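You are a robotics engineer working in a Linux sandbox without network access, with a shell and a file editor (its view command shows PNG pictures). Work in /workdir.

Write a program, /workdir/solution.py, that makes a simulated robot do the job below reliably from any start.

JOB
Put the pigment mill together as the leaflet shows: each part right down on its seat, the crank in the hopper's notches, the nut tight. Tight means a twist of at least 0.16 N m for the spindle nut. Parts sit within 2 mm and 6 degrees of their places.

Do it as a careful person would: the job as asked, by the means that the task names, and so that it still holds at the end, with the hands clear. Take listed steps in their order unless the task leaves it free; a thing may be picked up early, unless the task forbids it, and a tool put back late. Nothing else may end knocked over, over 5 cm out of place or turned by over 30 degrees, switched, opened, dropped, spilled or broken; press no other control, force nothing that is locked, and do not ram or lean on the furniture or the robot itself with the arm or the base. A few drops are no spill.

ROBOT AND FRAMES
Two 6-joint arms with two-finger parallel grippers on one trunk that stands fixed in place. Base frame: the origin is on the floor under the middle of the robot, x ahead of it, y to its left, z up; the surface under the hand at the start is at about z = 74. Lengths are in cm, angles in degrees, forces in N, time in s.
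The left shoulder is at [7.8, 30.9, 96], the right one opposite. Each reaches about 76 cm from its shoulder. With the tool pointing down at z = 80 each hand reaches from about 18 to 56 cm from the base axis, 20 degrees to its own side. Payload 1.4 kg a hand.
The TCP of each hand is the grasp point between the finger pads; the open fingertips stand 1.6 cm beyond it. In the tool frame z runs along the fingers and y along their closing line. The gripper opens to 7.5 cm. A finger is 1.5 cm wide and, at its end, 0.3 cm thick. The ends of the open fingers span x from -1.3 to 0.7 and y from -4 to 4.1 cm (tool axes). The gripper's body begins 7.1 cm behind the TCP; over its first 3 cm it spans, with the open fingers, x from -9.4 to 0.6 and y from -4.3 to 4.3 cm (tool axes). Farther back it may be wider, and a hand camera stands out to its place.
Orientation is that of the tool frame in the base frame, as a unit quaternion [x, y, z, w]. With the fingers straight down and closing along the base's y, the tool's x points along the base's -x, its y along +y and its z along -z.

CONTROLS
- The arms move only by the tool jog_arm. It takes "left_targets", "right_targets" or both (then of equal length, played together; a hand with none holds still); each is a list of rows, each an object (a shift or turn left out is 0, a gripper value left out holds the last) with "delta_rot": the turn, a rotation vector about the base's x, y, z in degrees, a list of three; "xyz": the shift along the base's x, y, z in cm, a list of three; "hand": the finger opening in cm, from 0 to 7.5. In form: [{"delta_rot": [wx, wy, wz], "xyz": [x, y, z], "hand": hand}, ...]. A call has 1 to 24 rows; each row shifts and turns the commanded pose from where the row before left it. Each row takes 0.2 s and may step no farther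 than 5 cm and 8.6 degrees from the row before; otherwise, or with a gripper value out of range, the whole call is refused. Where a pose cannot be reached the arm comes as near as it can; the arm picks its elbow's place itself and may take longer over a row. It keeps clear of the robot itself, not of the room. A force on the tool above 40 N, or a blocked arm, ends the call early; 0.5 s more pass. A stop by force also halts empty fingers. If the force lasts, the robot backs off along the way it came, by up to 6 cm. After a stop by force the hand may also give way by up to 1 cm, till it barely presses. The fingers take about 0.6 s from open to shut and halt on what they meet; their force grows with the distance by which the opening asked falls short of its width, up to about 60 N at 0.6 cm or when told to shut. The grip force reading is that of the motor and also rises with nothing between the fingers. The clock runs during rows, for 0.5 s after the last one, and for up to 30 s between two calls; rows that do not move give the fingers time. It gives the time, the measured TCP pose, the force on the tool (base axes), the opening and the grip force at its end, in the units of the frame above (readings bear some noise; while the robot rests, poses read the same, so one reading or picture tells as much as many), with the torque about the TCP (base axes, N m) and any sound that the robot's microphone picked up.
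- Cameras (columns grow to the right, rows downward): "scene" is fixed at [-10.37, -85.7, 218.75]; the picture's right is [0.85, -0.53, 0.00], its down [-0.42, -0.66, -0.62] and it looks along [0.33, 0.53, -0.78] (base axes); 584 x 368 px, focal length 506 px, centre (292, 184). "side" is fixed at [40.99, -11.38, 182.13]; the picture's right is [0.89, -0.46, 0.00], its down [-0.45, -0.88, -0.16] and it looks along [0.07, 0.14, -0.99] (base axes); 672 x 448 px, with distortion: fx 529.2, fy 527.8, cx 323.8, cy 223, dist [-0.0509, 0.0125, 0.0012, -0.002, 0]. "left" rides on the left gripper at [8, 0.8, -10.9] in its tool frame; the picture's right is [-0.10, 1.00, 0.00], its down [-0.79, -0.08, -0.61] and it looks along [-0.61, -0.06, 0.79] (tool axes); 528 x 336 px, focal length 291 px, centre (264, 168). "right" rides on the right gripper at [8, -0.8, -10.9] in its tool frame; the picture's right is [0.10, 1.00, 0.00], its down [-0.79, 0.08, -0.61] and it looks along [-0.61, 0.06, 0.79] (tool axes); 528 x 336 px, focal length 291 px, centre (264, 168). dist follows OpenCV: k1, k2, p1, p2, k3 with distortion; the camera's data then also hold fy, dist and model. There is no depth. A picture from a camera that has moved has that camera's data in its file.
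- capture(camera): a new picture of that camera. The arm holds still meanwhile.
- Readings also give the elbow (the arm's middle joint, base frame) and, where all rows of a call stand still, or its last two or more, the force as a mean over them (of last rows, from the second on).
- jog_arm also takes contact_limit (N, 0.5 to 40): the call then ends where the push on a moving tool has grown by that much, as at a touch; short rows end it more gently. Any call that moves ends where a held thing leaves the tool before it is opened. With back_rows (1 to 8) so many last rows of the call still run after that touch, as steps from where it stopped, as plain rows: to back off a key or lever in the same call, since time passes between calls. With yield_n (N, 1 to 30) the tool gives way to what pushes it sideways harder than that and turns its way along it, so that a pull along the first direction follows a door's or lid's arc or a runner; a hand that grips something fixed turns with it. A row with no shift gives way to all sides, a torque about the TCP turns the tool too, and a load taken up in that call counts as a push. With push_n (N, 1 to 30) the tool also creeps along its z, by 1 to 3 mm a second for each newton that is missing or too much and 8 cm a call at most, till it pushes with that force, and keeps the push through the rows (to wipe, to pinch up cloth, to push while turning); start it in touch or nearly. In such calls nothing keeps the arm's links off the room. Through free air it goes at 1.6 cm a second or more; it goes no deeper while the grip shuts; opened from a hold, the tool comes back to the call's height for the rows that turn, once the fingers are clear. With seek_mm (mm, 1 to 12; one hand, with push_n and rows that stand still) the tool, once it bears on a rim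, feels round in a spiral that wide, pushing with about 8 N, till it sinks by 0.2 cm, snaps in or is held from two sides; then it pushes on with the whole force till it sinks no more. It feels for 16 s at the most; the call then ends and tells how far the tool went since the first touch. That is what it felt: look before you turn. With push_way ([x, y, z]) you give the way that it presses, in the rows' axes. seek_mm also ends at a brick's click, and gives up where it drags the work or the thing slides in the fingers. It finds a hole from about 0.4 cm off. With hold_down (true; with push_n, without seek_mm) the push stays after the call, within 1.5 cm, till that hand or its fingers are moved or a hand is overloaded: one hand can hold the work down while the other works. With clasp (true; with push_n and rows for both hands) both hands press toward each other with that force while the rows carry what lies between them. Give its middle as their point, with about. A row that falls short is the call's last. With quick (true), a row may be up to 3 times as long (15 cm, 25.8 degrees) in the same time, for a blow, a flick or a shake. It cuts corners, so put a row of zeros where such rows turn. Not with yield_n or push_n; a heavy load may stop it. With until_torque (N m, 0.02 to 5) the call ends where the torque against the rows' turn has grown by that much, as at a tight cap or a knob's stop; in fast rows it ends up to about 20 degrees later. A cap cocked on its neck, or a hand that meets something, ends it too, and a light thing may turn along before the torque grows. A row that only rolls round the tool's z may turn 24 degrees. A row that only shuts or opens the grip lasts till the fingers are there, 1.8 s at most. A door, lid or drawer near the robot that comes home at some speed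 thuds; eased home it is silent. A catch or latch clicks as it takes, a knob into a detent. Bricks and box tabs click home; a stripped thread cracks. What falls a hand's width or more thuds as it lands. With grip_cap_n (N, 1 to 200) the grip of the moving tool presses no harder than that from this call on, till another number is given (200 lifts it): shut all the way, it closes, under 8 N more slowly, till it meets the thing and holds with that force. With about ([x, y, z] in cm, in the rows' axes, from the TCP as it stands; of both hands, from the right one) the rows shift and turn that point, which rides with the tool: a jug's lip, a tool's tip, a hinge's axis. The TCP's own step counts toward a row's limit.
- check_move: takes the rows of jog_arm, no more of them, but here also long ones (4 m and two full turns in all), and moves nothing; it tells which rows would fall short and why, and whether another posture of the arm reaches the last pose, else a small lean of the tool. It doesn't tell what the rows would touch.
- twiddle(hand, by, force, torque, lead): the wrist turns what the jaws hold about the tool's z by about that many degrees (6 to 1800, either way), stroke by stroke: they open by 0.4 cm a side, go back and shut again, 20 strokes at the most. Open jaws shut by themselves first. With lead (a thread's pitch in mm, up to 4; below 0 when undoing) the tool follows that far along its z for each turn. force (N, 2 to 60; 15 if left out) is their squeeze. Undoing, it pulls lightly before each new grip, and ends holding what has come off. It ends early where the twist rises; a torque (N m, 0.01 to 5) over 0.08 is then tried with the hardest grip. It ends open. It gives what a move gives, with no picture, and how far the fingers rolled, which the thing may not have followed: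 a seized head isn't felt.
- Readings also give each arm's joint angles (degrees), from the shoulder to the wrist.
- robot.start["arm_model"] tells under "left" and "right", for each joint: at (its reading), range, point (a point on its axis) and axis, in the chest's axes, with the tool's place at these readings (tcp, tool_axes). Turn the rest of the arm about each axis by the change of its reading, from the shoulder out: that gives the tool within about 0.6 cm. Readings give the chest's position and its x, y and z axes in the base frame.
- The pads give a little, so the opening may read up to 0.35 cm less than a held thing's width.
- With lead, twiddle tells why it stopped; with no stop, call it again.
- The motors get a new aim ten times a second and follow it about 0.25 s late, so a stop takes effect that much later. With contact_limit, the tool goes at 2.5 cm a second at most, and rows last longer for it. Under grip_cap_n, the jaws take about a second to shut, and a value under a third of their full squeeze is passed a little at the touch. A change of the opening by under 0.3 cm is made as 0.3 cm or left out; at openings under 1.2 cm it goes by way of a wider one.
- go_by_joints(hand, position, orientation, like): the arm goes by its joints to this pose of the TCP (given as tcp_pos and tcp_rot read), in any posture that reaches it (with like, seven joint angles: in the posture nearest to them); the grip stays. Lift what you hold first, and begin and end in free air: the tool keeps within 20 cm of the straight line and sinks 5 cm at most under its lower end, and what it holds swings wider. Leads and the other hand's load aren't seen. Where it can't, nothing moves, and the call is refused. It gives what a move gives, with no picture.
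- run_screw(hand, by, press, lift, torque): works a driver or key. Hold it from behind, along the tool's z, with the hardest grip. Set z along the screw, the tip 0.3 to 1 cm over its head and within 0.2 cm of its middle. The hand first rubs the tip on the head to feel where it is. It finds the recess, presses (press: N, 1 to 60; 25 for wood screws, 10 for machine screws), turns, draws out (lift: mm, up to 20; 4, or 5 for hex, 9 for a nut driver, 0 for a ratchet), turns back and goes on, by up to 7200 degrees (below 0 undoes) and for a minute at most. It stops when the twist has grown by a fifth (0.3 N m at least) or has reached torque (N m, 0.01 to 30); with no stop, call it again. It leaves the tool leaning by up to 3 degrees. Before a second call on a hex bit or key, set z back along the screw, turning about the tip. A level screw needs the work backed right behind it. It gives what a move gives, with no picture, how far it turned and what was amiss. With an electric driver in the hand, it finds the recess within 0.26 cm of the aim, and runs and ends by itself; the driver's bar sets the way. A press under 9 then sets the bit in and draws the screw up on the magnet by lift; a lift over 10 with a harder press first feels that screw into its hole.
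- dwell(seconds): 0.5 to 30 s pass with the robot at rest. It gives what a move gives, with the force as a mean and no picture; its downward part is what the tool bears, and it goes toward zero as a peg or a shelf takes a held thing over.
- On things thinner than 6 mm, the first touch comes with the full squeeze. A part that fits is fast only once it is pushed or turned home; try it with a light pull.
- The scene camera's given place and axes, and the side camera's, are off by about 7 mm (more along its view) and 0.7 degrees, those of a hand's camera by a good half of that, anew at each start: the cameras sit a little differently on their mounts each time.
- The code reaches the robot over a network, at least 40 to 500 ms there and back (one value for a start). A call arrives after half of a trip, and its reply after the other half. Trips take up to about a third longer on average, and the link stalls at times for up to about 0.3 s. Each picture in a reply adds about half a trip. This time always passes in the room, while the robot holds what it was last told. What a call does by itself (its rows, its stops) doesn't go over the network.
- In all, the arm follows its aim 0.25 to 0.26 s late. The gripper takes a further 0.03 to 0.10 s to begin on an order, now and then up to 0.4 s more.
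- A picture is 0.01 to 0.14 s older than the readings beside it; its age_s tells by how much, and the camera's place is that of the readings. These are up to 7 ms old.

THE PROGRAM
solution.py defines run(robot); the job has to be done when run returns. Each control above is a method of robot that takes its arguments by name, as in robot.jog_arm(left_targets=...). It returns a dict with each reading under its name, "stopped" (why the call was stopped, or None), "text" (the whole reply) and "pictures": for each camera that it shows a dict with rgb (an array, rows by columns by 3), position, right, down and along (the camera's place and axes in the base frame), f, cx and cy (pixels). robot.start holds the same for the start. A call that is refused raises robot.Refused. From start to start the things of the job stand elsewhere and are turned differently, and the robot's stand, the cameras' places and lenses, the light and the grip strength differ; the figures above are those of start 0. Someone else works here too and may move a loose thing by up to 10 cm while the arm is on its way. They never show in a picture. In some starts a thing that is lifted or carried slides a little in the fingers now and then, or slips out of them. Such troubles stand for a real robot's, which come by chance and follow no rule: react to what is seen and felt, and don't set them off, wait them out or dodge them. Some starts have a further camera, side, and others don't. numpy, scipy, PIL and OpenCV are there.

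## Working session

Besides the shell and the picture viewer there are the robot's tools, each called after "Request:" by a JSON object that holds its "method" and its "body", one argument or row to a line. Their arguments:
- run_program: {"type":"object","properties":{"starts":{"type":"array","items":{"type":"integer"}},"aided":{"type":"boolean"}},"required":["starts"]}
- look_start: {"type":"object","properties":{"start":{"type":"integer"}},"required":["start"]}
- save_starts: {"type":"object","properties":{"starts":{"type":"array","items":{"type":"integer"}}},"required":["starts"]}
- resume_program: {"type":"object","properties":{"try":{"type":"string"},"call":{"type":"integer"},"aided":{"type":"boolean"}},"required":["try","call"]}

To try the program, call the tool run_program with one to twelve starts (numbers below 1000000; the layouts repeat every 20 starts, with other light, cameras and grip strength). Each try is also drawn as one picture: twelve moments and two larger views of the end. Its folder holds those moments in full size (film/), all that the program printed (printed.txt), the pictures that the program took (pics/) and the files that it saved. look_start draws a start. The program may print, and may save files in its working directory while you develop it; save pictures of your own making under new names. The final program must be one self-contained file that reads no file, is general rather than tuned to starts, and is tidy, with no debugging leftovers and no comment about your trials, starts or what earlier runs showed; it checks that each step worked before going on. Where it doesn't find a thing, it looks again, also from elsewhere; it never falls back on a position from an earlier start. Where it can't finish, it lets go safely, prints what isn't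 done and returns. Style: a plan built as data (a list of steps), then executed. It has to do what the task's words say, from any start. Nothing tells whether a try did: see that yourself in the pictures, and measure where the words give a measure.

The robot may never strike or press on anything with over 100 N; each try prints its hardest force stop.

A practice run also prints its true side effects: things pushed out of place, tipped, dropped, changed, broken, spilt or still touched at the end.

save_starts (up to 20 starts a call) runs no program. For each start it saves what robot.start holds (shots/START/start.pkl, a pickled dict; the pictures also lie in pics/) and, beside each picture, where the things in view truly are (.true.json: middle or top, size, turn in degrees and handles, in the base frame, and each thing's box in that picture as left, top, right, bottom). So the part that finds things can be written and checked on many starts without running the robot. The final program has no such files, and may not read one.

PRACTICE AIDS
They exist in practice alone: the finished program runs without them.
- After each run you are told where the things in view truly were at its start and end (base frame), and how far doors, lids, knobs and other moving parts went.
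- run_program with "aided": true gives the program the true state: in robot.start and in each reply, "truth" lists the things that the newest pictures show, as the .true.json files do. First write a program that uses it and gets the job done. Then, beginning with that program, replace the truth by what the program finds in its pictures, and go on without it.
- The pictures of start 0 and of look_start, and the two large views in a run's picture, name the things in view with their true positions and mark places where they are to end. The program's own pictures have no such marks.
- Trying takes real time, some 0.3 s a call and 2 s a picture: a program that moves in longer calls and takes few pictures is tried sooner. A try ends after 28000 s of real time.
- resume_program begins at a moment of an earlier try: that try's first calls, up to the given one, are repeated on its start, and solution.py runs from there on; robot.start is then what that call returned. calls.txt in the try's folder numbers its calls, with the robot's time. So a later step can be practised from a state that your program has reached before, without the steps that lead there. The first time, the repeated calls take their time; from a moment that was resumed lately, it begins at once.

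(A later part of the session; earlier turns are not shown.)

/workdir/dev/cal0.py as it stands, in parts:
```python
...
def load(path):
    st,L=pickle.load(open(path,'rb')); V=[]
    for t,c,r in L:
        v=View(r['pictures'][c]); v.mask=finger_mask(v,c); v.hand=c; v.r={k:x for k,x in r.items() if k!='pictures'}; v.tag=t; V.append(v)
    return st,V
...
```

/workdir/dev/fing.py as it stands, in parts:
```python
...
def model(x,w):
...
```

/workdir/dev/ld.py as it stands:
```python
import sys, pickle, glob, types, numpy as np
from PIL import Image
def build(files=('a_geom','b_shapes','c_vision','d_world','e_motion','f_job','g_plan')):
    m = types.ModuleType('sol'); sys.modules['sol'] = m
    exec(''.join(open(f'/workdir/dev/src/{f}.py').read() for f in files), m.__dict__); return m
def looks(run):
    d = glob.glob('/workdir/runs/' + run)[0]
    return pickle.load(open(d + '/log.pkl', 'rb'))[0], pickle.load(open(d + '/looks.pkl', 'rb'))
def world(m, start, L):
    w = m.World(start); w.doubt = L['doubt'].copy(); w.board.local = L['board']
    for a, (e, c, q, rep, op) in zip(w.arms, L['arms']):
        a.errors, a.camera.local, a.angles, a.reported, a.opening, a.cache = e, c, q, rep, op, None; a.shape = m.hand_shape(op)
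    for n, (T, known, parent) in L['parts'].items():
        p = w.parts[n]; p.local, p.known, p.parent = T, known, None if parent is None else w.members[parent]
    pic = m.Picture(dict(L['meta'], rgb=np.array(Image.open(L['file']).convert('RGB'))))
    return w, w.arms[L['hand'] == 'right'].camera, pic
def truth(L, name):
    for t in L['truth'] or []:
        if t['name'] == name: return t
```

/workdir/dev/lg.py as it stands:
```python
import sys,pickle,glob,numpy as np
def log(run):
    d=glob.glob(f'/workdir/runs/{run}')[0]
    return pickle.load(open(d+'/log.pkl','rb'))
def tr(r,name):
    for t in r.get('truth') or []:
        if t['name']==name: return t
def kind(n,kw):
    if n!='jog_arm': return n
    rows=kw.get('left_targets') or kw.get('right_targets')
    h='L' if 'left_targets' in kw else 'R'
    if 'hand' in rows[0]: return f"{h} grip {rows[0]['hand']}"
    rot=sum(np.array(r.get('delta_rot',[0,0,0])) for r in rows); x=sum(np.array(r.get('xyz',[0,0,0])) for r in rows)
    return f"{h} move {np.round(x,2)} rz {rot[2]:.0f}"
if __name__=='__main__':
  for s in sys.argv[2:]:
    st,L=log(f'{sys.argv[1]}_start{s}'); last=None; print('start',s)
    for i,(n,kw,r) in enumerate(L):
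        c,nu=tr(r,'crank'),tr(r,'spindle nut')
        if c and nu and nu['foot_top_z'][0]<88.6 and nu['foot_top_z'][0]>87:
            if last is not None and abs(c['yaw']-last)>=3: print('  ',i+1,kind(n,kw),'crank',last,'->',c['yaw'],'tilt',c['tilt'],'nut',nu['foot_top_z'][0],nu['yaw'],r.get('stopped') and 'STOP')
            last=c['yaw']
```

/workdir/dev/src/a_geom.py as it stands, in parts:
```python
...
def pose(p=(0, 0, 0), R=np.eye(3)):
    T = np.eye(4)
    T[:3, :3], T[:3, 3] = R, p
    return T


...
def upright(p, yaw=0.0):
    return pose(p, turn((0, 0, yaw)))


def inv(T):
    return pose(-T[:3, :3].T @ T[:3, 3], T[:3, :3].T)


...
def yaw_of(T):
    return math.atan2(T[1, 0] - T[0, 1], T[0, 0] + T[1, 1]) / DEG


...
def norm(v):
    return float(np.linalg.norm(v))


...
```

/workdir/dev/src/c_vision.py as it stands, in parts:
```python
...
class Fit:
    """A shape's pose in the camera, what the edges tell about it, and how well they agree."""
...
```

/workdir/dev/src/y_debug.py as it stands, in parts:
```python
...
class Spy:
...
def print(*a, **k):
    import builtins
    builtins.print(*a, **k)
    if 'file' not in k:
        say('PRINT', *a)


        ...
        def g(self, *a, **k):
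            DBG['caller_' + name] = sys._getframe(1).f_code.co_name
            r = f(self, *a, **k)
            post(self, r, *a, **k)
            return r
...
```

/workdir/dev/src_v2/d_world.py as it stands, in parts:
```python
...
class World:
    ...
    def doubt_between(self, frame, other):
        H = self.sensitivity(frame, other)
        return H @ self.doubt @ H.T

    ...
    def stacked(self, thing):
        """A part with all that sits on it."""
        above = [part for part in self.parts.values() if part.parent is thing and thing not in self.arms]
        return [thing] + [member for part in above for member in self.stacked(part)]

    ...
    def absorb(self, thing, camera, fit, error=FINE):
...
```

View /workdir/z.png

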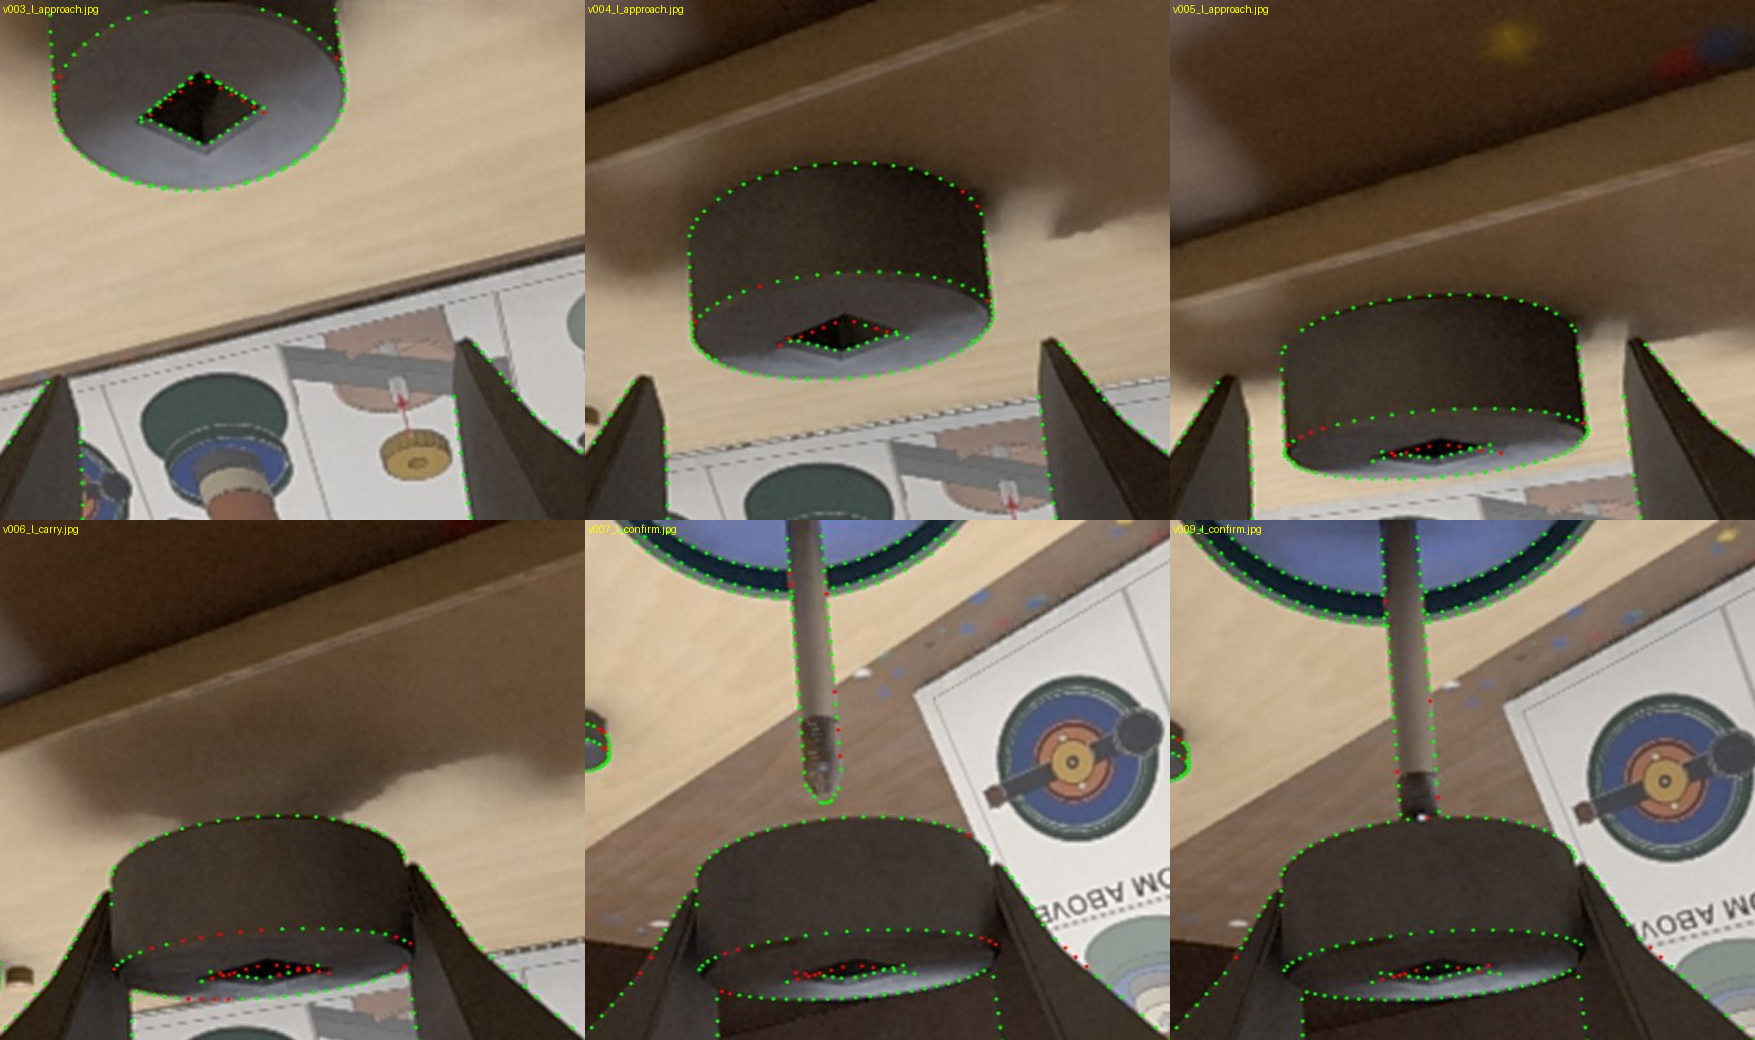

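```bash
cd /workdir/dev; cat > y4.py <<'EOF'
import pickle, numpy as np, collections
from scipy.ndimage import gaussian_filter1d as g
O = pickle.load(open('/tmp/ya.pkl','rb')) + pickle.load(open('/tmp/yb.pkl','rb'))
wrap = lambda a, p: (a + p/2) % p - p/2
f=lambda p:p[:,0]/(p[:,1]+10)
def res(o):
    S=180 if o['name']=='copper hopper' else 90
    s=g(f(o['prof']),.5,mode='wrap'); k=s.argmax(); far=np.abs(wrap(o['yaws']-o['yaws'][k],S))>7
    return wrap(o['err']+o['yaws'][k],S), s[k]-s[len(s)//2], s[k]-s[far].max()
for name,mode in (('runner stone','top'),('copper hopper','appr'),('copper hopper','own'),('copper hopper','other'),('copper hopper','top'),('mill base','top'),('bedstone','appr')):
    X=[o for o in O if o['name']==name and o['mode']==mode]
    T=collections.defaultdict(list)
    for o in X: T[o['tag'],o['hand']].append(res(o)+(o['err'],))
    print(name,mode)
    for k,v in T.items():
        v=np.array(v); bad=np.abs(v[:,0])>4
        print('   ',k,len(v),'bad',bad.sum(),'gain of bad',np.round(np.sort(v[bad,1])[::-1][:6],3),'margin good',np.round(np.median(v[~bad,2]),3) if (~bad).any() else '', '| wrong now:',[(round(e),round(r),round(gn,3)) for r,gn,_,e in v if abs(e)>4][:8])
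EOF
python3 y4.py | sed 's/np.float64//g'
```

```text
runner stone top
    ('confirm/attempt/persevere', 'right') 12 bad 0 gain of bad [] margin good 0.077 | wrong now: [(8, -1, (0.043))]
    ('confirm/attempt/persevere', 'left') 12 bad 2 gain of bad [0.011 0.001] margin good 0.045 | wrong now: [(9, 6, (0.011))]
    ('watch/approach/carry', 'right') 12 bad 0 gain of bad [] margin good 0.033 | wrong now: [(7, 1, (0.035))]
    ('confirm/observe/g', 'left') 85 bad 22 gain of bad [0.026 0.023 0.019 0.018 0.015 0.014] margin good 0.101 | wrong now: [(7, 4, (0.023)), (4, 1, (0.045))]
    ('confirm/observe/g', 'right') 82 bad 23 gain of bad [0.026 0.023 0.022 0.02  0.018 0.018] margin good 0.038 | wrong now: [(6, 0, (0.039))]
copper hopper appr
    ('approach/carry/attempt', 'left') 52 bad 3 gain of bad [0.017 0.005 0.   ] margin good 0.032 | wrong now: [(5, 5, (0.0)), (5, -1, (0.02)), (5, -1, (0.037)), (16, 7, (0.017)), (11, -1, (0.008)), (11, -1, (0.024))]
copper hopper own
    ('carry/attempt/persevere', 'left') 17 bad 1 gain of bad [0.003] margin good 0.033 | wrong now: [(11, -1, (0.041))]
    ('confirm/observe/g', 'left') 81 bad 6 gain of bad [0.037 0.019 0.006 0.004 0.002 0.   ] margin good 0.031 | wrong now: [(4, -2, (0.012)), (4, -2, (0.013)), (4, 4, (0.0)), (12, -3, (0.042)), (12, 3, (0.059)), (12, -3, (0.051)), (12, -3, (0.043)), (12, -9, (0.037))]
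copper hopper other
    ('confirm/observe/g', 'right') 83 bad 15 gain of bad [0.034 0.027 0.022 0.016 0.014 0.014] margin good 0.02 | wrong now: [(4, 4, (0.0)), (4, 4, (0.0)), (11, 2, (0.017)), (12, 3, (0.01)), (11, 71, (0.022)), (12, 0, (0.02)), (12, 3, (0.029)), (14, 2, (0.057))]
copper hopper top
    ('confirm/attempt/persevere', 'left') 12 bad 1 gain of bad [0.002] margin good 0.04 | wrong now: []
    ('confirm/attempt/persevere', 'right') 12 bad 0 gain of bad [] margin good 0.047 | wrong now: []
    ('watch/approach/carry', 'left') 12 bad 0 gain of bad [] margin good 0.04 | wrong now: []
mill base top
    ('watch/approach/carry', 'right') 12 bad 0 gain of bad [] margin good 0.013 | wrong now: []
    ('approach/carry/attempt', 'left') 46 bad 19 gain of bad [0.025 0.025 0.018 0.017 0.015 0.014] margin good 0.005 | wrong now: []
    ('carry/attempt/persevere', 'left') 14 bad 7 gain of bad [0.015 0.005 0.002 0.001 0.001 0.001] margin good 0.002 | wrong now: []
    ('confirm/observe/g', 'left') 95 bad 71 gain of bad [0.019 0.017 0.015 0.015 0.015 0.014] margin good 0.008 | wrong now: []
    ('confirm/observe/g', 'right') 95 bad 46 gain of bad [0.017 0.015 0.014 0.014 0.012 0.012] margin good 0.014 | wrong now: []
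bedstone appr
    ('approach/carry/attempt', 'left') 45 bad 13 gain of bad [0.029 0.023 0.02  0.011 0.008 0.007] margin good 0.038 | wrong now: []
```

```bash
cd /workdir/dev; cat > y5.py <<'EOF'
from ld import *
import time
m = build(); np.set_printoptions(suppress=True, precision=2, linewidth=220)
out = []
for run in sys.argv[2:]:
    start, LL = looks(run); psi = 0; last = {}
    for L in LL:
        w, cam, pic = world(m, start, L)
        for t in L['truth'] or []: last[t['name']] = t
        c = w.parts['crank']
        if c.known and c.parent is w.board and 'crank' in last: psi = m.wrap(m.yaw_of(c.pose()) - last['crank']['yaw'])
        mounted = [p.name for p in w.stacked(w.parts['mill base'])]
        if 'copper hopper' in mounted and c.parent in w.arms: break
        tag = L['tag']
        for name in ('runner stone', 'copper hopper'):
            p = w.parts[name]
            if not p.known or name not in last: continue
            own = p.parent is cam.parent and tag.startswith('carry')
            top = name == mounted[-1] and (tag.startswith('watch') or tag.startswith('confirm/attempt'))
            appr = tag.startswith('approach') and p.parent is w.board and m.norm((p.pose() - cam.parent.pose())[:2, 3]) < 5
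            if not (own or top or appr): continue
            S = p.model.symmetry; local = p.local.copy(); t0 = time.time(); rows = []
            for y in np.arange(-S // 2, S // 2, 7.5):
                p.local = local @ m.upright((0, 0, 0), y)
                fit = w.fit(p, cam, pic, (0, 0, 0, 0, 0, 6))
                rows.append((y, fit.score, m.wrap(m.yaw_of(cam.pose() @ fit.pose) - psi - last[name]['yaw'], S)))
            p.local = local
            out.append(dict(run=run, n=L['n'], name=name, tag=tag, hand=L['hand'], rows=np.array(rows), t=time.time() - t0, err=m.wrap(m.yaw_of(p.pose()) - psi - last[name]['yaw'], S)))
pickle.dump(out, open(sys.argv[1], 'wb'))
EOF
export OMP_NUM_THREADS=1 OPENBLAS_NUM_THREADS=1
time (python3 y5.py /tmp/yc.pkl 015_start2{0,1,2,3,4} > /tmp/r1.txt 2>&1 &
python3 y5.py /tmp/yd.pkl 015_start2{5,6,7,8,9} 015_start3{0,1} > /tmp/r2.txt 2>&1; wait); tail /tmp/r1.txt /tmp/r2.txt
python3 - <<'EOF'
import pickle, numpy as np, collections
O = pickle.load(open('/tmp/yc.pkl','rb')) + pickle.load(open('/tmp/yd.pkl','rb'))
T=collections.defaultdict(list)
for o in O: T[o['name'],o['tag'],o['hand']].append(o)
for k,X in T.items():
    print(k,len(X),'t',round(np.mean([o['t'] for o in X]),1))
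    for lab,step,b in (('15/.015',2,.015),('7.5/.015',1,.015),('7.5/.005',1,.005),('15 pre-offset',None,.015)):
        e=[]
        for o in X:
            R=o['rows']; z=len(R)//2
            if step: R=R[::step]; e.append(R[(R[:,1]+b*(R[:,0]==0)).argmax(),2])
            else: R=R[1::2]; e.append(R[R[:,1].argmax(),2])
        print('     ',lab,'bad',[(X[i]['run'][-2:],X[i]['n'],round(X[i]['err']),round(x)) for i,x in enumerate(e) if abs(x)>3.5])
EOF
```

```text
==> /tmp/r1.txt <==

==> /tmp/r2.txt <==
('runner stone', 'approach/carry/attempt', 'right') 38 t 0.5
      15/.015 bad []
      7.5/.015 bad []
      7.5/.005 bad []
      15 pre-offset bad []
('runner stone', 'carry/attempt/persevere', 'right') 12 t 0.5
      15/.015 bad []
      7.5/.015 bad []
      7.5/.005 bad []
      15 pre-offset bad []
('runner stone', 'confirm/attempt/persevere', 'right') 12 t 0.5
      15/.015 bad []
      7.5/.015 bad []
      7.5/.005 bad []
      15 pre-offset bad []
('runner stone', 'confirm/attempt/persevere', 'left') 12 t 0.5
      15/.015 bad [('21', 61, 10, 6)]
      7.5/.015 bad [('21', 61, 10, 6)]
      7.5/.005 bad [('21', 61, 10, 6)]
      15 pre-offset bad [('21', 61, 10, 4)]
('runner stone', 'watch/approach/carry', 'right') 12 t 0.5
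      15/.015 bad []
      7.5/.015 bad []
      7.5/.005 bad []
      15 pre-offset bad []
('copper hopper', 'approach/carry/attempt', 'left') 52 t 1.0
      15/.015 bad [('20', 55, 5, 5), ('22', 40, 11, 10), ('23', 41, -1, -35)]
      7.5/.015 bad [('20', 55, 5, 5), ('22', 40, 11, 10), ('23', 41, -1, -35)]
      7.5/.005 bad [('20', 55, 5, 5), ('23', 41, -1, -35), ('30', 44, -1, -6)]
      15 pre-offset bad [('21', 65, -1, -7), ('21', 87, -1, -8), ('22', 66, 0, 6), ('22', 67, 0, -8), ('22', 68, 0, -4), ('23', 39, -1, 5), ('23', 41, -1, -35), ('24', 69, 0, 6), ('24', 71, -1, -11), ('25', 67, -1, -11), ('26', 46, -1, 7), ('28', 51, -1, 6), ('29', 44, 0, -7), ('30', 42, -1, 8), ('30', 44, -1, -6), ('31', 53, -1, 5)]
('copper hopper', 'carry/attempt/persevere', 'left') 17 t 1.0
      15/.015 bad []
      7.5/.015 bad []
      7.5/.005 bad [('25', 82, -1, -33), ('26', 47, -1, -6)]
      15 pre-offset bad [('21', 66, 0, 8), ('25', 76, 0, 4), ('25', 82, -1, -23), ('26', 47, -1, -6), ('27', 50, -2, -8), ('31', 54, -2, -9)]
('copper hopper', 'confirm/attempt/persevere', 'left') 12 t 0.9
      15/.015 bad []
      7.5/.015 bad []
      7.5/.005 bad []
      15 pre-offset bad []
('copper hopper', 'confirm/attempt/persevere', 'right') 12 t 0.8
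      15/.015 bad []
      7.5/.015 bad []
      7.5/.005 bad []
      15 pre-offset bad []
('copper hopper', 'watch/approach/carry', 'left') 12 t 0.8
      15/.015 bad []
      7.5/.015 bad []
      7.5/.005 bad []
      15 pre-offset bad []
real	1m22.741s
user	2m27.452s
sys	0m1.610s
```

```bash
cd /workdir/runs; for d in 013_* 014_* 015_*; do echo "$d $(grep -m1 -o 'S:mill [^S]*' $d/dbg.txt | head -1) | $(grep -o 'S:copp 0...@[^S]*' $d/dbg.txt | head -1) | $(grep -o 'Y:copp [-0-9]* copp [0-9.]*' $d/dbg.txt | head -1) | $(grep -m1 -o 'Y:mill [-0-9]*' $d/dbg.txt)"; done; head -5 015_start22/dbg.txt | cut -c1-250
```

```text
013_start10  |  |  | 
013_start11  |  |  | 
013_start12  |  |  | 
013_start13  |  |  | 
013_start14  |  |  | 
013_start15  |  |  | 
013_start16  |  |  | 
013_start17  |  |  | 
013_start18  |  |  | 
013_start19  |  |  | 
013_start8  |  |  | 
013_start9  |  |  | 
014_start0 S:mill 0.55@[57.2  2.  74.3] y-5 t0  | S:copp 0.59@[51.5 27.1 73.2] y-24 t0  | Y:copp -27 copp 0.56 | Y:mill 1
014_start1 S:mill 0.36  | S:copp 0.61@[52.3 23.4 74.7] y-29 t0  | Y:copp -32 copp 0.59 | Y:mill 2
014_start10 S:mill 0.63@[53.8 -1.9 74.5] y-13 t0  | S:copp 0.46@[50.9 25.1 74.9] y-16 t0  | Y:copp -34 copp 0.54 | Y:mill 0
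014_start11 S:mill 0.62@[56.6 -0.4 74.5] y11 t0  | S:copp 0.50@[51.2 26.6 74.6] y-22 t0  | Y:copp -29 copp 0.61 | Y:mill 7
014_start12 S:mill 0.62@[55.  -1.7 74.8] y-49 t0  | S:copp 0.49@[52.  25.7 75.2] y-28 t0  | Y:copp -30 copp 0.52 | Y:mill -82
014_start13 S:mill 0.66@[53.9 -3.  74.4] y-2 t0  | S:copp 0.49@[52.  24.4 74.8] y-31 t0  | Y:copp -31 copp 0.62 | Y:mill 2
014_start16 S:mill 0.59@[57.1  1.4 74.5] y-8 t0  | S:copp 0.62@[52.6 27.4 74.1] y-26 t0  | Y:copp -28 copp 0.58 | Y:mill -3
014_start18 S:mill 0.48@[53.9 -2.6 74.2] y15 t0  | S:copp 0.63@[51.8 25.  75.3] y-27 t0  | Y:copp -30 copp 0.51 | Y:mill 3
014_start19 S:mill 0.56@[54.6 -2.4 74. ] y12 t0  | S:copp 0.59@[51.7 24.7 74.2] y-27 t0  | Y:copp -45 copp 0.54 | Y:mill 4
014_start2 S:mill 0.66@[54.9 -2.4 73.8] y14 t0  | S:copp 0.45@[52.5 24.9 73.6] y-29 t0  | Y:copp -31 copp 0.62 | Y:mill 4
014_start3 S:mill 0.56@[53.8 -3.1 75.4] y-12 t0  | S:copp 0.58@[54.1 24.3 75.8] y-36 t0  | Y:copp -32 copp 0.57 | Y:mill -3
014_start9 S:mill 0.40  | S:copp 0.61@[53.1 25.6 73.2] y-28 t0  | Y:copp -29 copp 0.57 | Y:mill 2
015_start20 S:mill 0.58@[57.   1.9 74.6] y17 t0  | S:copp 0.46@[50.1 28.3 74.7] y-19 t0  | Y:copp -27 copp 0.51 | Y:mill 10
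015_start21 S:mill 0.51@[55.3 -0.8 74.8] y-0 t0  | S:copp 0.61@[52.2 25.6 74.1] y-27 t0  | Y:copp -31 copp 0.54 | Y:mill -0
015_start22 S:mill 0.65@[54.7 -2.8 73.8] y29 t0  | S:copp 0.48@[51.4 24.5 74.1] y-15 t0  | Y:copp -19 copp 0.57 | Y:mill 10
015_start23 S:mill 0.67@[53.5 -3.2 76. ] y-1 t0  | S:copp 0.57@[53.9 23.9 76.6] y-33 t0  | Y:copp -32 copp 0.53 | Y:mill -0
015_start24 S:mill 0.59@[55.7 -1.7 74.1] y2 t0  | S:copp 0.50@[51.4 25.2 74.2] y-26 t0  | Y:copp -29 copp 0.60 | Y:mill 1
015_start25 S:mill 0.54@[53.8 -3.1 73.6] y-12 t0  | S:copp 0.60@[52.1 24.5 74.9] y-29 t0  | Y:copp -30 copp 0.51 | Y:mill -6
015_start26 S:mill 0.69@[54.3 -1.3 75.2] y-15 t0  | S:copp 0.49@[51.5 25.9 75.7] y-28 t0  | Y:copp -31 copp 0.58 | Y:mill -3
015_start27 S:mill 0.49@[54.4 -2.3 73.9] y5 t0  | S:copp 0.57@[52.7 24.8 74.7] y-29 t0  | Y:copp -30 copp 0.49 | Y:mill 2
015_start28 S:mill 0.58@[55.1 -1.4 74.8] y-18 t0  | S:copp 0.45@[52.3 25.7 75. ] y-28 t0  | Y:copp -30 copp 0.59 | Y:mill -8
015_start29 S:mill 0.35  | S:copp 0.51@[51.3 25.  73.7] y-27 t0  | Y:copp -30 copp 0.60 | Y:mill 2
015_start30 S:mill 0.57@[54.  -2.1 74. ] y-0 t0  | S:copp 0.61@[50.9 25.3 74.7] y-28 t0  | Y:copp -30 copp 0.51 | Y:mill 4
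015_start31 S:mill 0.57@[56.  -1.4 73.9] y9 t0  | S:copp 0.58@[52.  25.  73.4] y-25 t0  | Y:copp -31 copp 0.53 | Y:mill 5
[   2    3.9] 0 left find S:mill 0.65@[54.7 -2.8 73.8] y29 t0 S:beds 0.80@[51.5 14.2 74.1] y21 t0 S:runn 0.76@[ 52.9 -19.5  74. ] y-55 t0 S:copp 0.48@[51.4 24.5 74.1] y-15 t0 S:cran 0.28 S:spin 0.18
[   4   16.8] 1 right find mill 0.68 beds 0.87 runn 0.75 copp 0.64 S:cran 0.76@[ 60.4 -29.2  75. ] y-88 t0 S:spin 0.69@[ 52.  -30.   74.2] y0 t0
[   4   16.8] SAVED 0
[   4   16.8] PLAN bedstone left [-20.64  40.   -10.43] TRUE [52.0, 15.0, 76.3] yaw -70.0 tilt 0 foot 75.3
[   6   23.9] 2 right watch Y:mill 10 mill 0.78 beds 0.82 copp 0.72grep: 013_start10/dbg.txt: No such file or directory
grep: 013_start10/dbg.txt: No such file or directory
grep: 013_start10/dbg.txt: No such file or directory
grep: 013_start10/dbg.txt: No such file or directory
grep: 013_start11/dbg.txt: No such file or directory
grep: 013_start11/dbg.txt: No such file or directory
grep: 013_start11/dbg.txt: No such file or directory
grep: 013_start11/dbg.txt: No such file or directory
grep: 013_start12/dbg.txt: No such file or directory
grep: 013_start12/dbg.txt: No such file or directory
grep: 013_start12/dbg.txt: No such file or directory
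grep: 013_start12/dbg.txt: No such file or directory
grep: 013_start13/dbg.txt: No such file or directory
grep: 013_start13/dbg.txt: No such file or directory
grep: 013_start13/dbg.txt: No such file or directory
grep: 013_start13/dbg.txt: No such file or directory
grep: 013_start14/dbg.txt: No such file or directory
grep: 013_start14/dbg.txt: No such file or directory
grep: 013_start14/dbg.txt: No such file or directory
grep: 013_start14/dbg.txt: No such file or directory
grep: 013_start15/dbg.txt: No such file or directory
grep: 013_start15/dbg.txt: No such file or directory
grep: 013_start15/dbg.txt: No such file or directory
grep: 013_start15/dbg.txt: No such file or directory
grep: 013_start16/dbg.txt: No such file or directory
grep: 013_start16/dbg.txt: No such file or directory
grep: 013_start16/dbg.txt: No such file or directory
grep: 013_start16/dbg.txt: No such file or directory
grep: 013_start17/dbg.txt: No such file or directory
grep: 013_start17/dbg.txt: No such file or directory
grep: 013_start17/dbg.txt: No such file or directory
grep: 013_start17/dbg.txt: No such file or directory
grep: 013_start18/dbg.txt: No such file or directory
grep: 013_start18/dbg.txt: No such file or directory
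grep: 013_start18/dbg.txt: No such file or directory
grep: 013_start18/dbg.txt: No such file or directory
grep: 013_start19/dbg.txt: No such file or directory
grep: 013_start19/dbg.txt: No such file or directory
grep: 013_start19/dbg.txt: No such file or directory
grep: 013_start19/dbg.txt: No such file or directory
grep: 013_start8/dbg.txt: No such file or directory
grep: 013_start8/dbg.txt: No such file or directory
grep: 013_start8/dbg.txt: No such file or directory
grep: 013_start8/dbg.txt: No such file or directory
grep: 013_start9/dbg.txt: No such file or directory
grep: 013_start9/dbg.txt: No such file or directory
grep: 013_start9/dbg.txt: No such file or directory
grep: 013_start9/dbg.txt: No such file or directory
```

```bash
cd /workdir/dev; cat > p1.py <<'EOF'
from ld import *
m = build(); np.set_printoptions(suppress=True, precision=2, linewidth=220)
def pin(w, p):
    mill = w.parts['mill base']; T = m.inv(mill.pose()) @ p.pose(); T[:2, 3] = 0
    w.absorb(p, mill, m.Fit(T, np.diag([2e3, 2e3, 0, 0, 0, 0]), np.zeros(6)))
for run in sys.argv[1:]:
    start, LL = looks(run)
    for i, L in enumerate(LL):
        if not L['tag'].startswith('confirm/observe'): continue
        for name in ('runner stone', 'crank'):
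            if L['parts'][name][2] not in (0, 1, 2, 3): continue
            w, cam, pic = world(m, start, L); p = w.parts[name]; mill = w.parts['mill base']
            if p.parent not in w.arms or p.parent is cam.parent: continue
            T = m.inv(mill.pose()) @ p.pose()
            if T[2, 3] > 12.7: continue
            sd = np.sqrt(np.diag(w.doubt_between(p, mill)))[:3]
            pin(w, p); T2 = m.inv(mill.pose()) @ p.pose(); t = truth(L, name)
            print(run, L['n'], name[:5], T[:3, 3], 'sd', sd, '->', T2[:3, 3], 'true', t and round(t['foot_top_z'][0] - 75.28, 2), t and t['tilt'])
EOF
python3 p1.py 015_start2{0,1,2,3,4,5,6,7,8,9} 015_start3{0,1}
```

```text
015_start20 49 runne [-0.18  0.26  7.27] sd [0.1  0.06 0.07] -> [-0.02  0.    7.1 ] true 7.02 0
015_start20 51 runne [0.   0.22 6.69] sd [0.1  0.06 0.07] -> [0.05 0.04 6.6 ] true 6.62 0
015_start20 89 crank [-0.1   0.04 12.41] sd [0.02 0.02 0.01] -> [-0.06  0.03 12.4 ] true 12.32 1
015_start20 91 crank [ 0.06  0.06 11.66] sd [0.02 0.02 0.02] -> [ 0.04  0.04 11.67] true 11.52 1
015_start21 41 runne [ 0.03 -0.02  6.87] sd [0.02 0.02 0.02] -> [ 0.02 -0.01  6.87] true 6.82 1
015_start21 43 runne [-0.12  0.35  6.84] sd [0.1  0.06 0.07] -> [0.02 0.03 6.66] true 6.62 0
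015_start21 45 runne [-0.14  0.38  6.87] sd [0.1  0.06 0.07] -> [0.02 0.04 6.67] true 6.62 0
015_start21 47 runne [-0.1   0.38  6.84] sd [0.1  0.06 0.07] -> [0.04 0.05 6.66] true 6.62 0
015_start21 49 runne [-0.14  0.32  6.85] sd [0.1  0.06 0.07] -> [0.01 0.03 6.68] true 6.62 0
015_start21 51 runne [-0.17  0.35  6.86] sd [0.1  0.06 0.07] -> [0.   0.02 6.66] true 6.62 0
015_start21 53 runne [-0.2   0.25  6.87] sd [0.1  0.06 0.07] -> [-0.03  0.    6.7 ] true 6.62 0
015_start21 55 runne [-0.18  0.39  6.87] sd [0.1  0.06 0.07] -> [0.01 0.03 6.66] true 6.62 0
015_start21 57 runne [-0.17  0.26  6.88] sd [0.1  0.07 0.07] -> [-0.02  0.01  6.71] true 6.62 1
015_start21 59 runne [-0.09  0.28  6.82] sd [0.1  0.07 0.07] -> [0.02 0.03 6.67] true 6.62 0
015_start21 127 crank [-0.04  0.07 12.38] sd [0.02 0.02 0.01] -> [-0.02  0.04 12.38] true 12.22 2
015_start21 129 crank [ 0.12 -0.06 11.64] sd [0.02 0.02 0.01] -> [ 0.08 -0.03 11.65] true 11.52 1
015_start22 33 runne [-0.01 -0.06  6.91] sd [0.02 0.02 0.02] -> [-0.   -0.04  6.92] true 6.92 0
015_start22 35 runne [0.1  0.02 6.58] sd [0.02 0.02 0.02] -> [0.06 0.01 6.58] true 6.62 0
015_start22 96 crank [-0.06  0.   12.54] sd [0.02 0.02 0.01] -> [-0.04  0.   12.54] true 12.52 1
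015_start22 98 crank [ 0.09  0.06 11.63] sd [0.02 0.02 0.01] -> [ 0.06  0.05 11.63] true 11.52 1
015_start23 33 runne [-0.08  0.09  6.85] sd [0.1  0.06 0.06] -> [-0.02 -0.    6.79] true 6.72 1
015_start23 35 runne [-0.01  0.2   6.74] sd [0.1  0.06 0.07] -> [0.04 0.03 6.66] true 6.62 0
015_start23 71 crank [ 0.06  0.11 12.41] sd [0.02 0.02 0.01] -> [ 0.04  0.08 12.41] true 12.32 1
015_start23 73 crank [ 0.09  0.06 11.64] sd [0.02 0.02 0.01] -> [ 0.06  0.05 11.65] true 11.52 1
015_start24 63 runne [0.06 0.02 6.83] sd [0.02 0.02 0.02] -> [0.04 0.02 6.83] true 6.82 1
015_start24 65 runne [0.09 0.02 6.57] sd [0.02 0.02 0.02] -> [0.06 0.01 6.58] true 6.62 0
015_start24 99 crank [-0.1  -0.04 12.48] sd [0.02 0.02 0.01] -> [-0.07 -0.03 12.47] true 12.42 0
015_start24 101 crank [ 0.06  0.04 11.65] sd [0.02 0.02 0.02] -> [ 0.04  0.03 11.65] true 11.52 1
015_start25 37 runne [-0.12  0.32  6.84] sd [0.11 0.07 0.08] -> [0.02 0.03 6.66] true 6.62 0
015_start25 39 runne [-0.11  0.38  6.89] sd [0.11 0.07 0.08] -> [0.03 0.04 6.7 ] true 6.62 0
015_start25 41 runne [-0.12  0.35  6.89] sd [0.11 0.07 0.07] -> [0.03 0.04 6.7 ] true 6.62 0
015_start25 43 runne [-0.07  0.35  6.86] sd [0.11 0.07 0.08] -> [0.05 0.05 6.69] true 6.62 0
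015_start25 45 runne [-0.07  0.22  6.84] sd [0.11 0.07 0.07] -> [0.02 0.02 6.72] true 6.62 0
015_start25 47 runne [-0.01  0.23  6.83] sd [0.1  0.07 0.07] -> [0.05 0.04 6.73] true 6.62 1
015_start25 49 runne [-0.1   0.14  7.  ] sd [0.11 0.06 0.07] -> [-0.01  0.    6.91] true 6.82 1
015_start25 51 runne [-0.12  0.33  6.86] sd [0.11 0.06 0.07] -> [0.02 0.03 6.69] true 6.62 0
015_start25 53 runne [-0.13  0.2   6.86] sd [0.11 0.08 0.08] -> [-0.01  0.01  6.72] true 6.62 0
015_start25 55 runne [-0.1   0.28  6.85] sd [0.1  0.07 0.07] -> [0.02 0.03 6.7 ] true 6.62 0
015_start25 57 runne [-0.13  0.2   6.92] sd [0.12 0.06 0.07] -> [-0.    0.01  6.8 ] true 6.62 1
015_start25 59 runne [-0.06  0.27  6.83] sd [0.11 0.06 0.07] -> [0.04 0.03 6.71] true 6.62 1
015_start25 61 runne [-0.15  0.17  6.86] sd [0.1  0.08 0.08] -> [-0.03 -0.    6.73] true 6.62 1
015_start25 63 runne [-0.08  0.2   6.81] sd [0.1  0.08 0.08] -> [0.01 0.02 6.7 ] true 6.62 0
015_start25 109 crank [-0.08  0.01 12.4 ] sd [0.02 0.02 0.01] -> [-0.05  0.   12.4 ] true 12.32 1
015_start25 111 crank [ 0.11  0.07 11.67] sd [0.02 0.02 0.02] -> [ 0.07  0.05 11.67] true 11.52 1
015_start26 38 runne [ 0.08 -0.01  6.84] sd [0.02 0.02 0.02] -> [ 0.05 -0.    6.85] true 6.82 1
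015_start26 40 runne [0.08 0.   6.59] sd [0.02 0.02 0.02] -> [0.05 0.   6.6 ] true 6.62 1
015_start26 76 crank [-0.08 -0.03 12.51] sd [0.02 0.02 0.01] -> [-0.05 -0.02 12.5 ] true 12.52 1
015_start26 78 crank [ 0.09  0.02 11.61] sd [0.02 0.02 0.01] -> [ 0.06  0.02 11.61] true 11.52 1
015_start26 85 crank [-0.02 -0.   11.83] sd [0.02 0.02 0.02] -> [-0.02 -0.   11.82] true 11.32 4
015_start27 41 runne [-0.25  0.39  6.91] sd [0.07 0.11 0.09] -> [-0.03  0.01  6.63] true 6.62 0
015_start27 43 runne [-0.04  0.36  6.79] sd [0.07 0.11 0.09] -> [0.06 0.05 6.6 ] true 6.62 0
015_start27 77 crank [ 0.04  0.04 12.4 ] sd [0.02 0.02 0.01] -> [ 0.03  0.03 12.4 ] true 12.32 1
015_start27 79 crank [ 0.08  0.08 11.64] sd [0.02 0.02 0.02] -> [ 0.06  0.06 11.65] true 11.52 1
015_start28 43 runne [ 0.05 -0.05  6.66] sd [0.02 0.02 0.02] -> [ 0.03 -0.04  6.67] true 6.62 0
015_start28 45 runne [0.02 0.08 6.64] sd [0.1  0.06 0.08] -> [0.02 0.02 6.61] true 6.62 0
015_start28 81 crank [-0.07  0.04 12.51] sd [0.02 0.02 0.01] -> [-0.04  0.03 12.5 ] true 12.42 1
015_start28 83 crank [ 0.08  0.04 11.61] sd [0.02 0.02 0.01] -> [ 0.06  0.03 11.62] true 11.52 1
015_start29 37 runne [-0.04  0.02  6.67] sd [0.1  0.06 0.07] -> [-0.01 -0.01  6.65] true 6.62 0
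015_start29 39 runne [0.01 0.11 6.67] sd [0.1  0.06 0.07] -> [0.02 0.02 6.63] true 6.62 0
015_start29 75 crank [ 0.01  0.08 12.49] sd [0.02 0.02 0.01] -> [ 0.01  0.06 12.49] true 12.42 1
015_start29 77 crank [ 0.09  0.06 11.63] sd [0.02 0.02 0.01] -> [ 0.07  0.05 11.64] true 11.52 1
015_start30 36 runne [ 0.06 -0.01  6.75] sd [0.02 0.02 0.02] -> [ 0.04 -0.    6.76] true 6.72 1
015_start30 38 runne [0.04 0.21 6.72] sd [0.1  0.06 0.07] -> [0.06 0.05 6.65] true 6.62 0
015_start30 72 crank [-0.08 -0.   12.58] sd [0.02 0.02 0.01] -> [-0.06 -0.01 12.57] true 12.42 1
015_start30 74 crank [ 0.08  0.1  11.69] sd [0.02 0.02 0.02] -> [ 0.05  0.07 11.69] true 11.52 1
015_start31 45 runne [-0.11  0.38  7.13] sd [0.11 0.06 0.07] -> [0.03 0.04 6.94] true 6.82 1
015_start31 47 runne [-0.02  0.33  6.8 ] sd [0.11 0.07 0.08] -> [0.06 0.05 6.64] true 6.62 1
015_start31 83 crank [-0.02  0.07 12.61] sd [0.02 0.02 0.01] -> [-0.01  0.05 12.61] true 12.52 1
015_start31 85 crank [ 0.05  0.08 11.65] sd [0.02 0.02 0.02] -> [ 0.04  0.05 11.65] true 11.52 1
```

```bash
cd /workdir/runs; ls | sed 's/_.*//' | uniq -c | tr '\n' ' '; echo; grep -H "Trouble" */printed.txt | cut -c1-170
```

```text
      1 002       1 003       1 004       2 005       4 006       1 007       1 008       2 009       1 010       1 011       4 012      12 013      12 014      12 015 
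008_start0/printed.txt:    raise Trouble(f"the {self.name} hand was stopped: {stopped}")
008_start0/printed.txt:<run_path>.Trouble: the right hand was stopped: stopped in row 5 (right hand): the held thing left the tool; the commanded pose is now the measured
015_start21/printed.txt:Trouble with the copper hopper: the left hand was stopped: stopped in row 5 (left hand): the held thing left the tool; the commanded pose is now t
015_start21/printed.txt:Trouble with the copper hopper: lost sight of the copper hopper.
015_start22/printed.txt:Trouble with the copper hopper: lost sight of the copper hopper.
015_start25/printed.txt:Trouble with the copper hopper: the left hand was stopped: stopped in row 5 (left hand): the held thing left the tool; the commanded pose is now t
015_start25/printed.txt:Trouble with the copper hopper: the left hand was stopped: stopped in row 8 (left hand): the held thing left the tool; the commanded pose is now t
015_start25/printed.txt:Trouble with the spindle nut: the right hand was stopped: stopped in row 1 (right hand): the force on the tool passed its limit at 40 N (the readi
015_start26/printed.txt:Trouble with the bedstone: the left hand was stopped: stopped in row 4 (left hand): the held thing left the tool; the commanded pose is now the me
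015_start26/printed.txt:Trouble with the crank: the crank is not on its seat.
015_start26/printed.txt:Trouble with the crank: the right hand was stopped: stopped in row 1 (right hand): the held thing left the tool; the commanded pose is now the mea
015_start30/printed.txt:Trouble with the runner stone: the right hand was stopped: stopped in row 1 (right hand): the force on the tool passed its limit at 40 N (the read
015_start31/printed.txt:Trouble with the bedstone: the left hand was stopped: stopped in row 1 (left hand): the force on the tool passed its limit at 40 N (the readings a
015_start31/printed.txt:Trouble with the bedstone: the left hand was stopped: stopped in row 8 (left hand): the held thing left the tool; the commanded pose is now the me
```

```bash
cd /workdir/dev; cat > drops.py <<'EOF'
from lg import *
names=['bedstone','runner stone','copper hopper','crank','spindle nut']
for d in sorted(glob.glob('/workdir/runs/*/log.pkl')):
    run=d.split('/')[-2]
    try: st,L=log(run)
    except Exception as e: continue
    for i,(n,kw,r) in enumerate(L):
        if r.get('stopped') and 'left the tool' in r['stopped']:
            h='left' if 'left_targets' in kw else 'right'
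            prev={}
            for j in range(i):
                for t in L[j][2].get('truth') or []: prev[t['name']]=t
            p=np.array(L[i-1][2].get(h+'_tcp_pos') or L[i-2][2].get(h+'_tcp_pos') or L[i-3][2].get(h+'_tcp_pos'))
            nm=min([x for x in names if x in prev],key=lambda x:np.linalg.norm(np.array(prev[x]['centre'])-p)) if prev else None
            aft=[tr(x[2],nm) for x in L[i:i+12] if tr(x[2],nm)]
            print(run,i+1,nm,kind(n,kw),r['stopped'][:18],'tcp',r[h+'_tcp_pos'],'before',nm and prev[nm]['centre'],'after',aft and (aft[-1]['centre'],aft[-1]['tilt']), 'thud' if 'thud' in r['text'] else '')
EOF
python3 drops.py
```

```text
Traceback (most recent call last):
  File "/workdir/dev/drops.py", line 7, in <module>
    for i,(n,kw,r) in enumerate(L):
          ^^^^^^^^
ValueError: too many values to unpack (expected 3)
```

```bash
cd /workdir/dev; sed -i 's/    for i,(n,kw,r) in enumerate(L):/    if not L or len(L[0])!=3: continue\n    for i,(n,kw,r) in enumerate(L):/' drops.py; python3 drops.py
```

```text
013_start12 617 crank R grip 0.0 stopped in row 1 ( tcp [54.36, -2.46, 91.26] before [54.5, -2.5, 88.9] after ([54.5, -2.5, 88.9], 0) 
013_start13 570 crank R move [-0.84  0.52 -0.18] rz -74 stopped in row 3 ( tcp [54.44, -1.65, 91.75] before [54.5, -2.4, 88.9] after ([54.5, -2.4, 88.9], 0) 
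013_start16 115 runner stone R move [-0.12 -0.04 13.03] rz 0 stopped in row 1 ( tcp [52.16, -18.63, 79.0] before [52.0, -18.4, 76.8] after ([52.2, -18.2, 76.8], 0) 
013_start18 583 crank R move [-0.37  0.31 -0.07] rz -74 stopped in row 4 ( tcp [54.67, -2.33, 90.86] before [54.2, -2.4, 88.9] after ([54.2, -2.4, 88.9], 0) 
014_start12 260 spindle nut R move [ 0.02 -0.   12.99] rz -0 stopped in row 7 ( tcp [51.46, -29.18, 90.6] before [51.5, -29.2, 78.9] after ([52.3, -27.4, 76.0], 0) 
014_start13 27 bedstone L move [-0.12  0.05 13.54] rz 0 stopped in row 1 ( tcp [55.94, 8.04, 81.34] before [56.0, 8.5, 76.3] after ([56.0, 8.5, 76.3], 0) 
014_start13 47 bedstone L move [-0.18  0.09 13.74] rz -0 stopped in row 8 ( tcp [55.76, 7.73, 94.21] before [55.8, 8.5, 78.5] after ([57.5, 7.1, 76.3], 0) 
014_start16 202 crank R move [-7.000e-02  1.000e-02  1.257e+01] rz -0 stopped in row 5 ( tcp [59.84, -34.85, 88.08] before [59.6, -29.0, 80.7] after ([59.6, -30.6, 78.1], 0) 
014_start3 102 runner stone R move [-0.41 -0.06 13.7 ] rz -0 stopped in row 7 ( tcp [51.63, -18.67, 90.59] before [51.5, -18.8, 79.1] after ([51.9, -19.0, 76.8], 0) 
015_start21 234 copper hopper L move [-0.19  0.04 13.02] rz -0 stopped in row 5 ( tcp [52.47, 25.04, 88.72] before [52.7, 25.3, 79.9] after ([53.7, 25.1, 77.0], 0) 
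015_start25 228 copper hopper L move [-0.29  0.06 12.97] rz -0 stopped in row 5 ( tcp [52.24, 24.73, 88.03] before [52.6, 25.3, 79.7] after ([53.5, 26.3, 77.0], 0) 
015_start25 251 copper hopper L move [-0.2   0.04 12.98] rz -0 stopped in row 8 ( tcp [52.91, 25.8, 92.55] before [53.3, 26.3, 79.6] after ([53.6, 26.6, 77.0], 0) 
015_start26 21 bedstone L move [-0.27  0.1  13.32] rz -0 stopped in row 4 ( tcp [51.43, 14.8, 86.72] before [51.5, 15.2, 79.0] after ([51.9, 14.9, 76.3], 0) 
015_start26 275 crank R move [-0.14 -0.08 -0.82] rz -0 stopped in row 1 ( tcp [53.14, -7.46, 91.55] before [54.6, -2.5, 89.3] after ([54.5, -2.5, 88.9], 0) 
015_start31 34 bedstone L move [-0.54  0.18 13.23] rz -0 stopped in row 8 ( tcp [50.82, 14.88, 93.47] before [51.3, 15.1, 78.9] after ([51.4, 15.0, 76.3], 0) thud
015_start31 35 bedstone L move [0 0 0] rz 0 stopped in row 1 ( tcp [50.83, 14.92, 93.44] before [51.4, 15.0, 76.3] after ([51.4, 15.0, 76.3], 0) 
```

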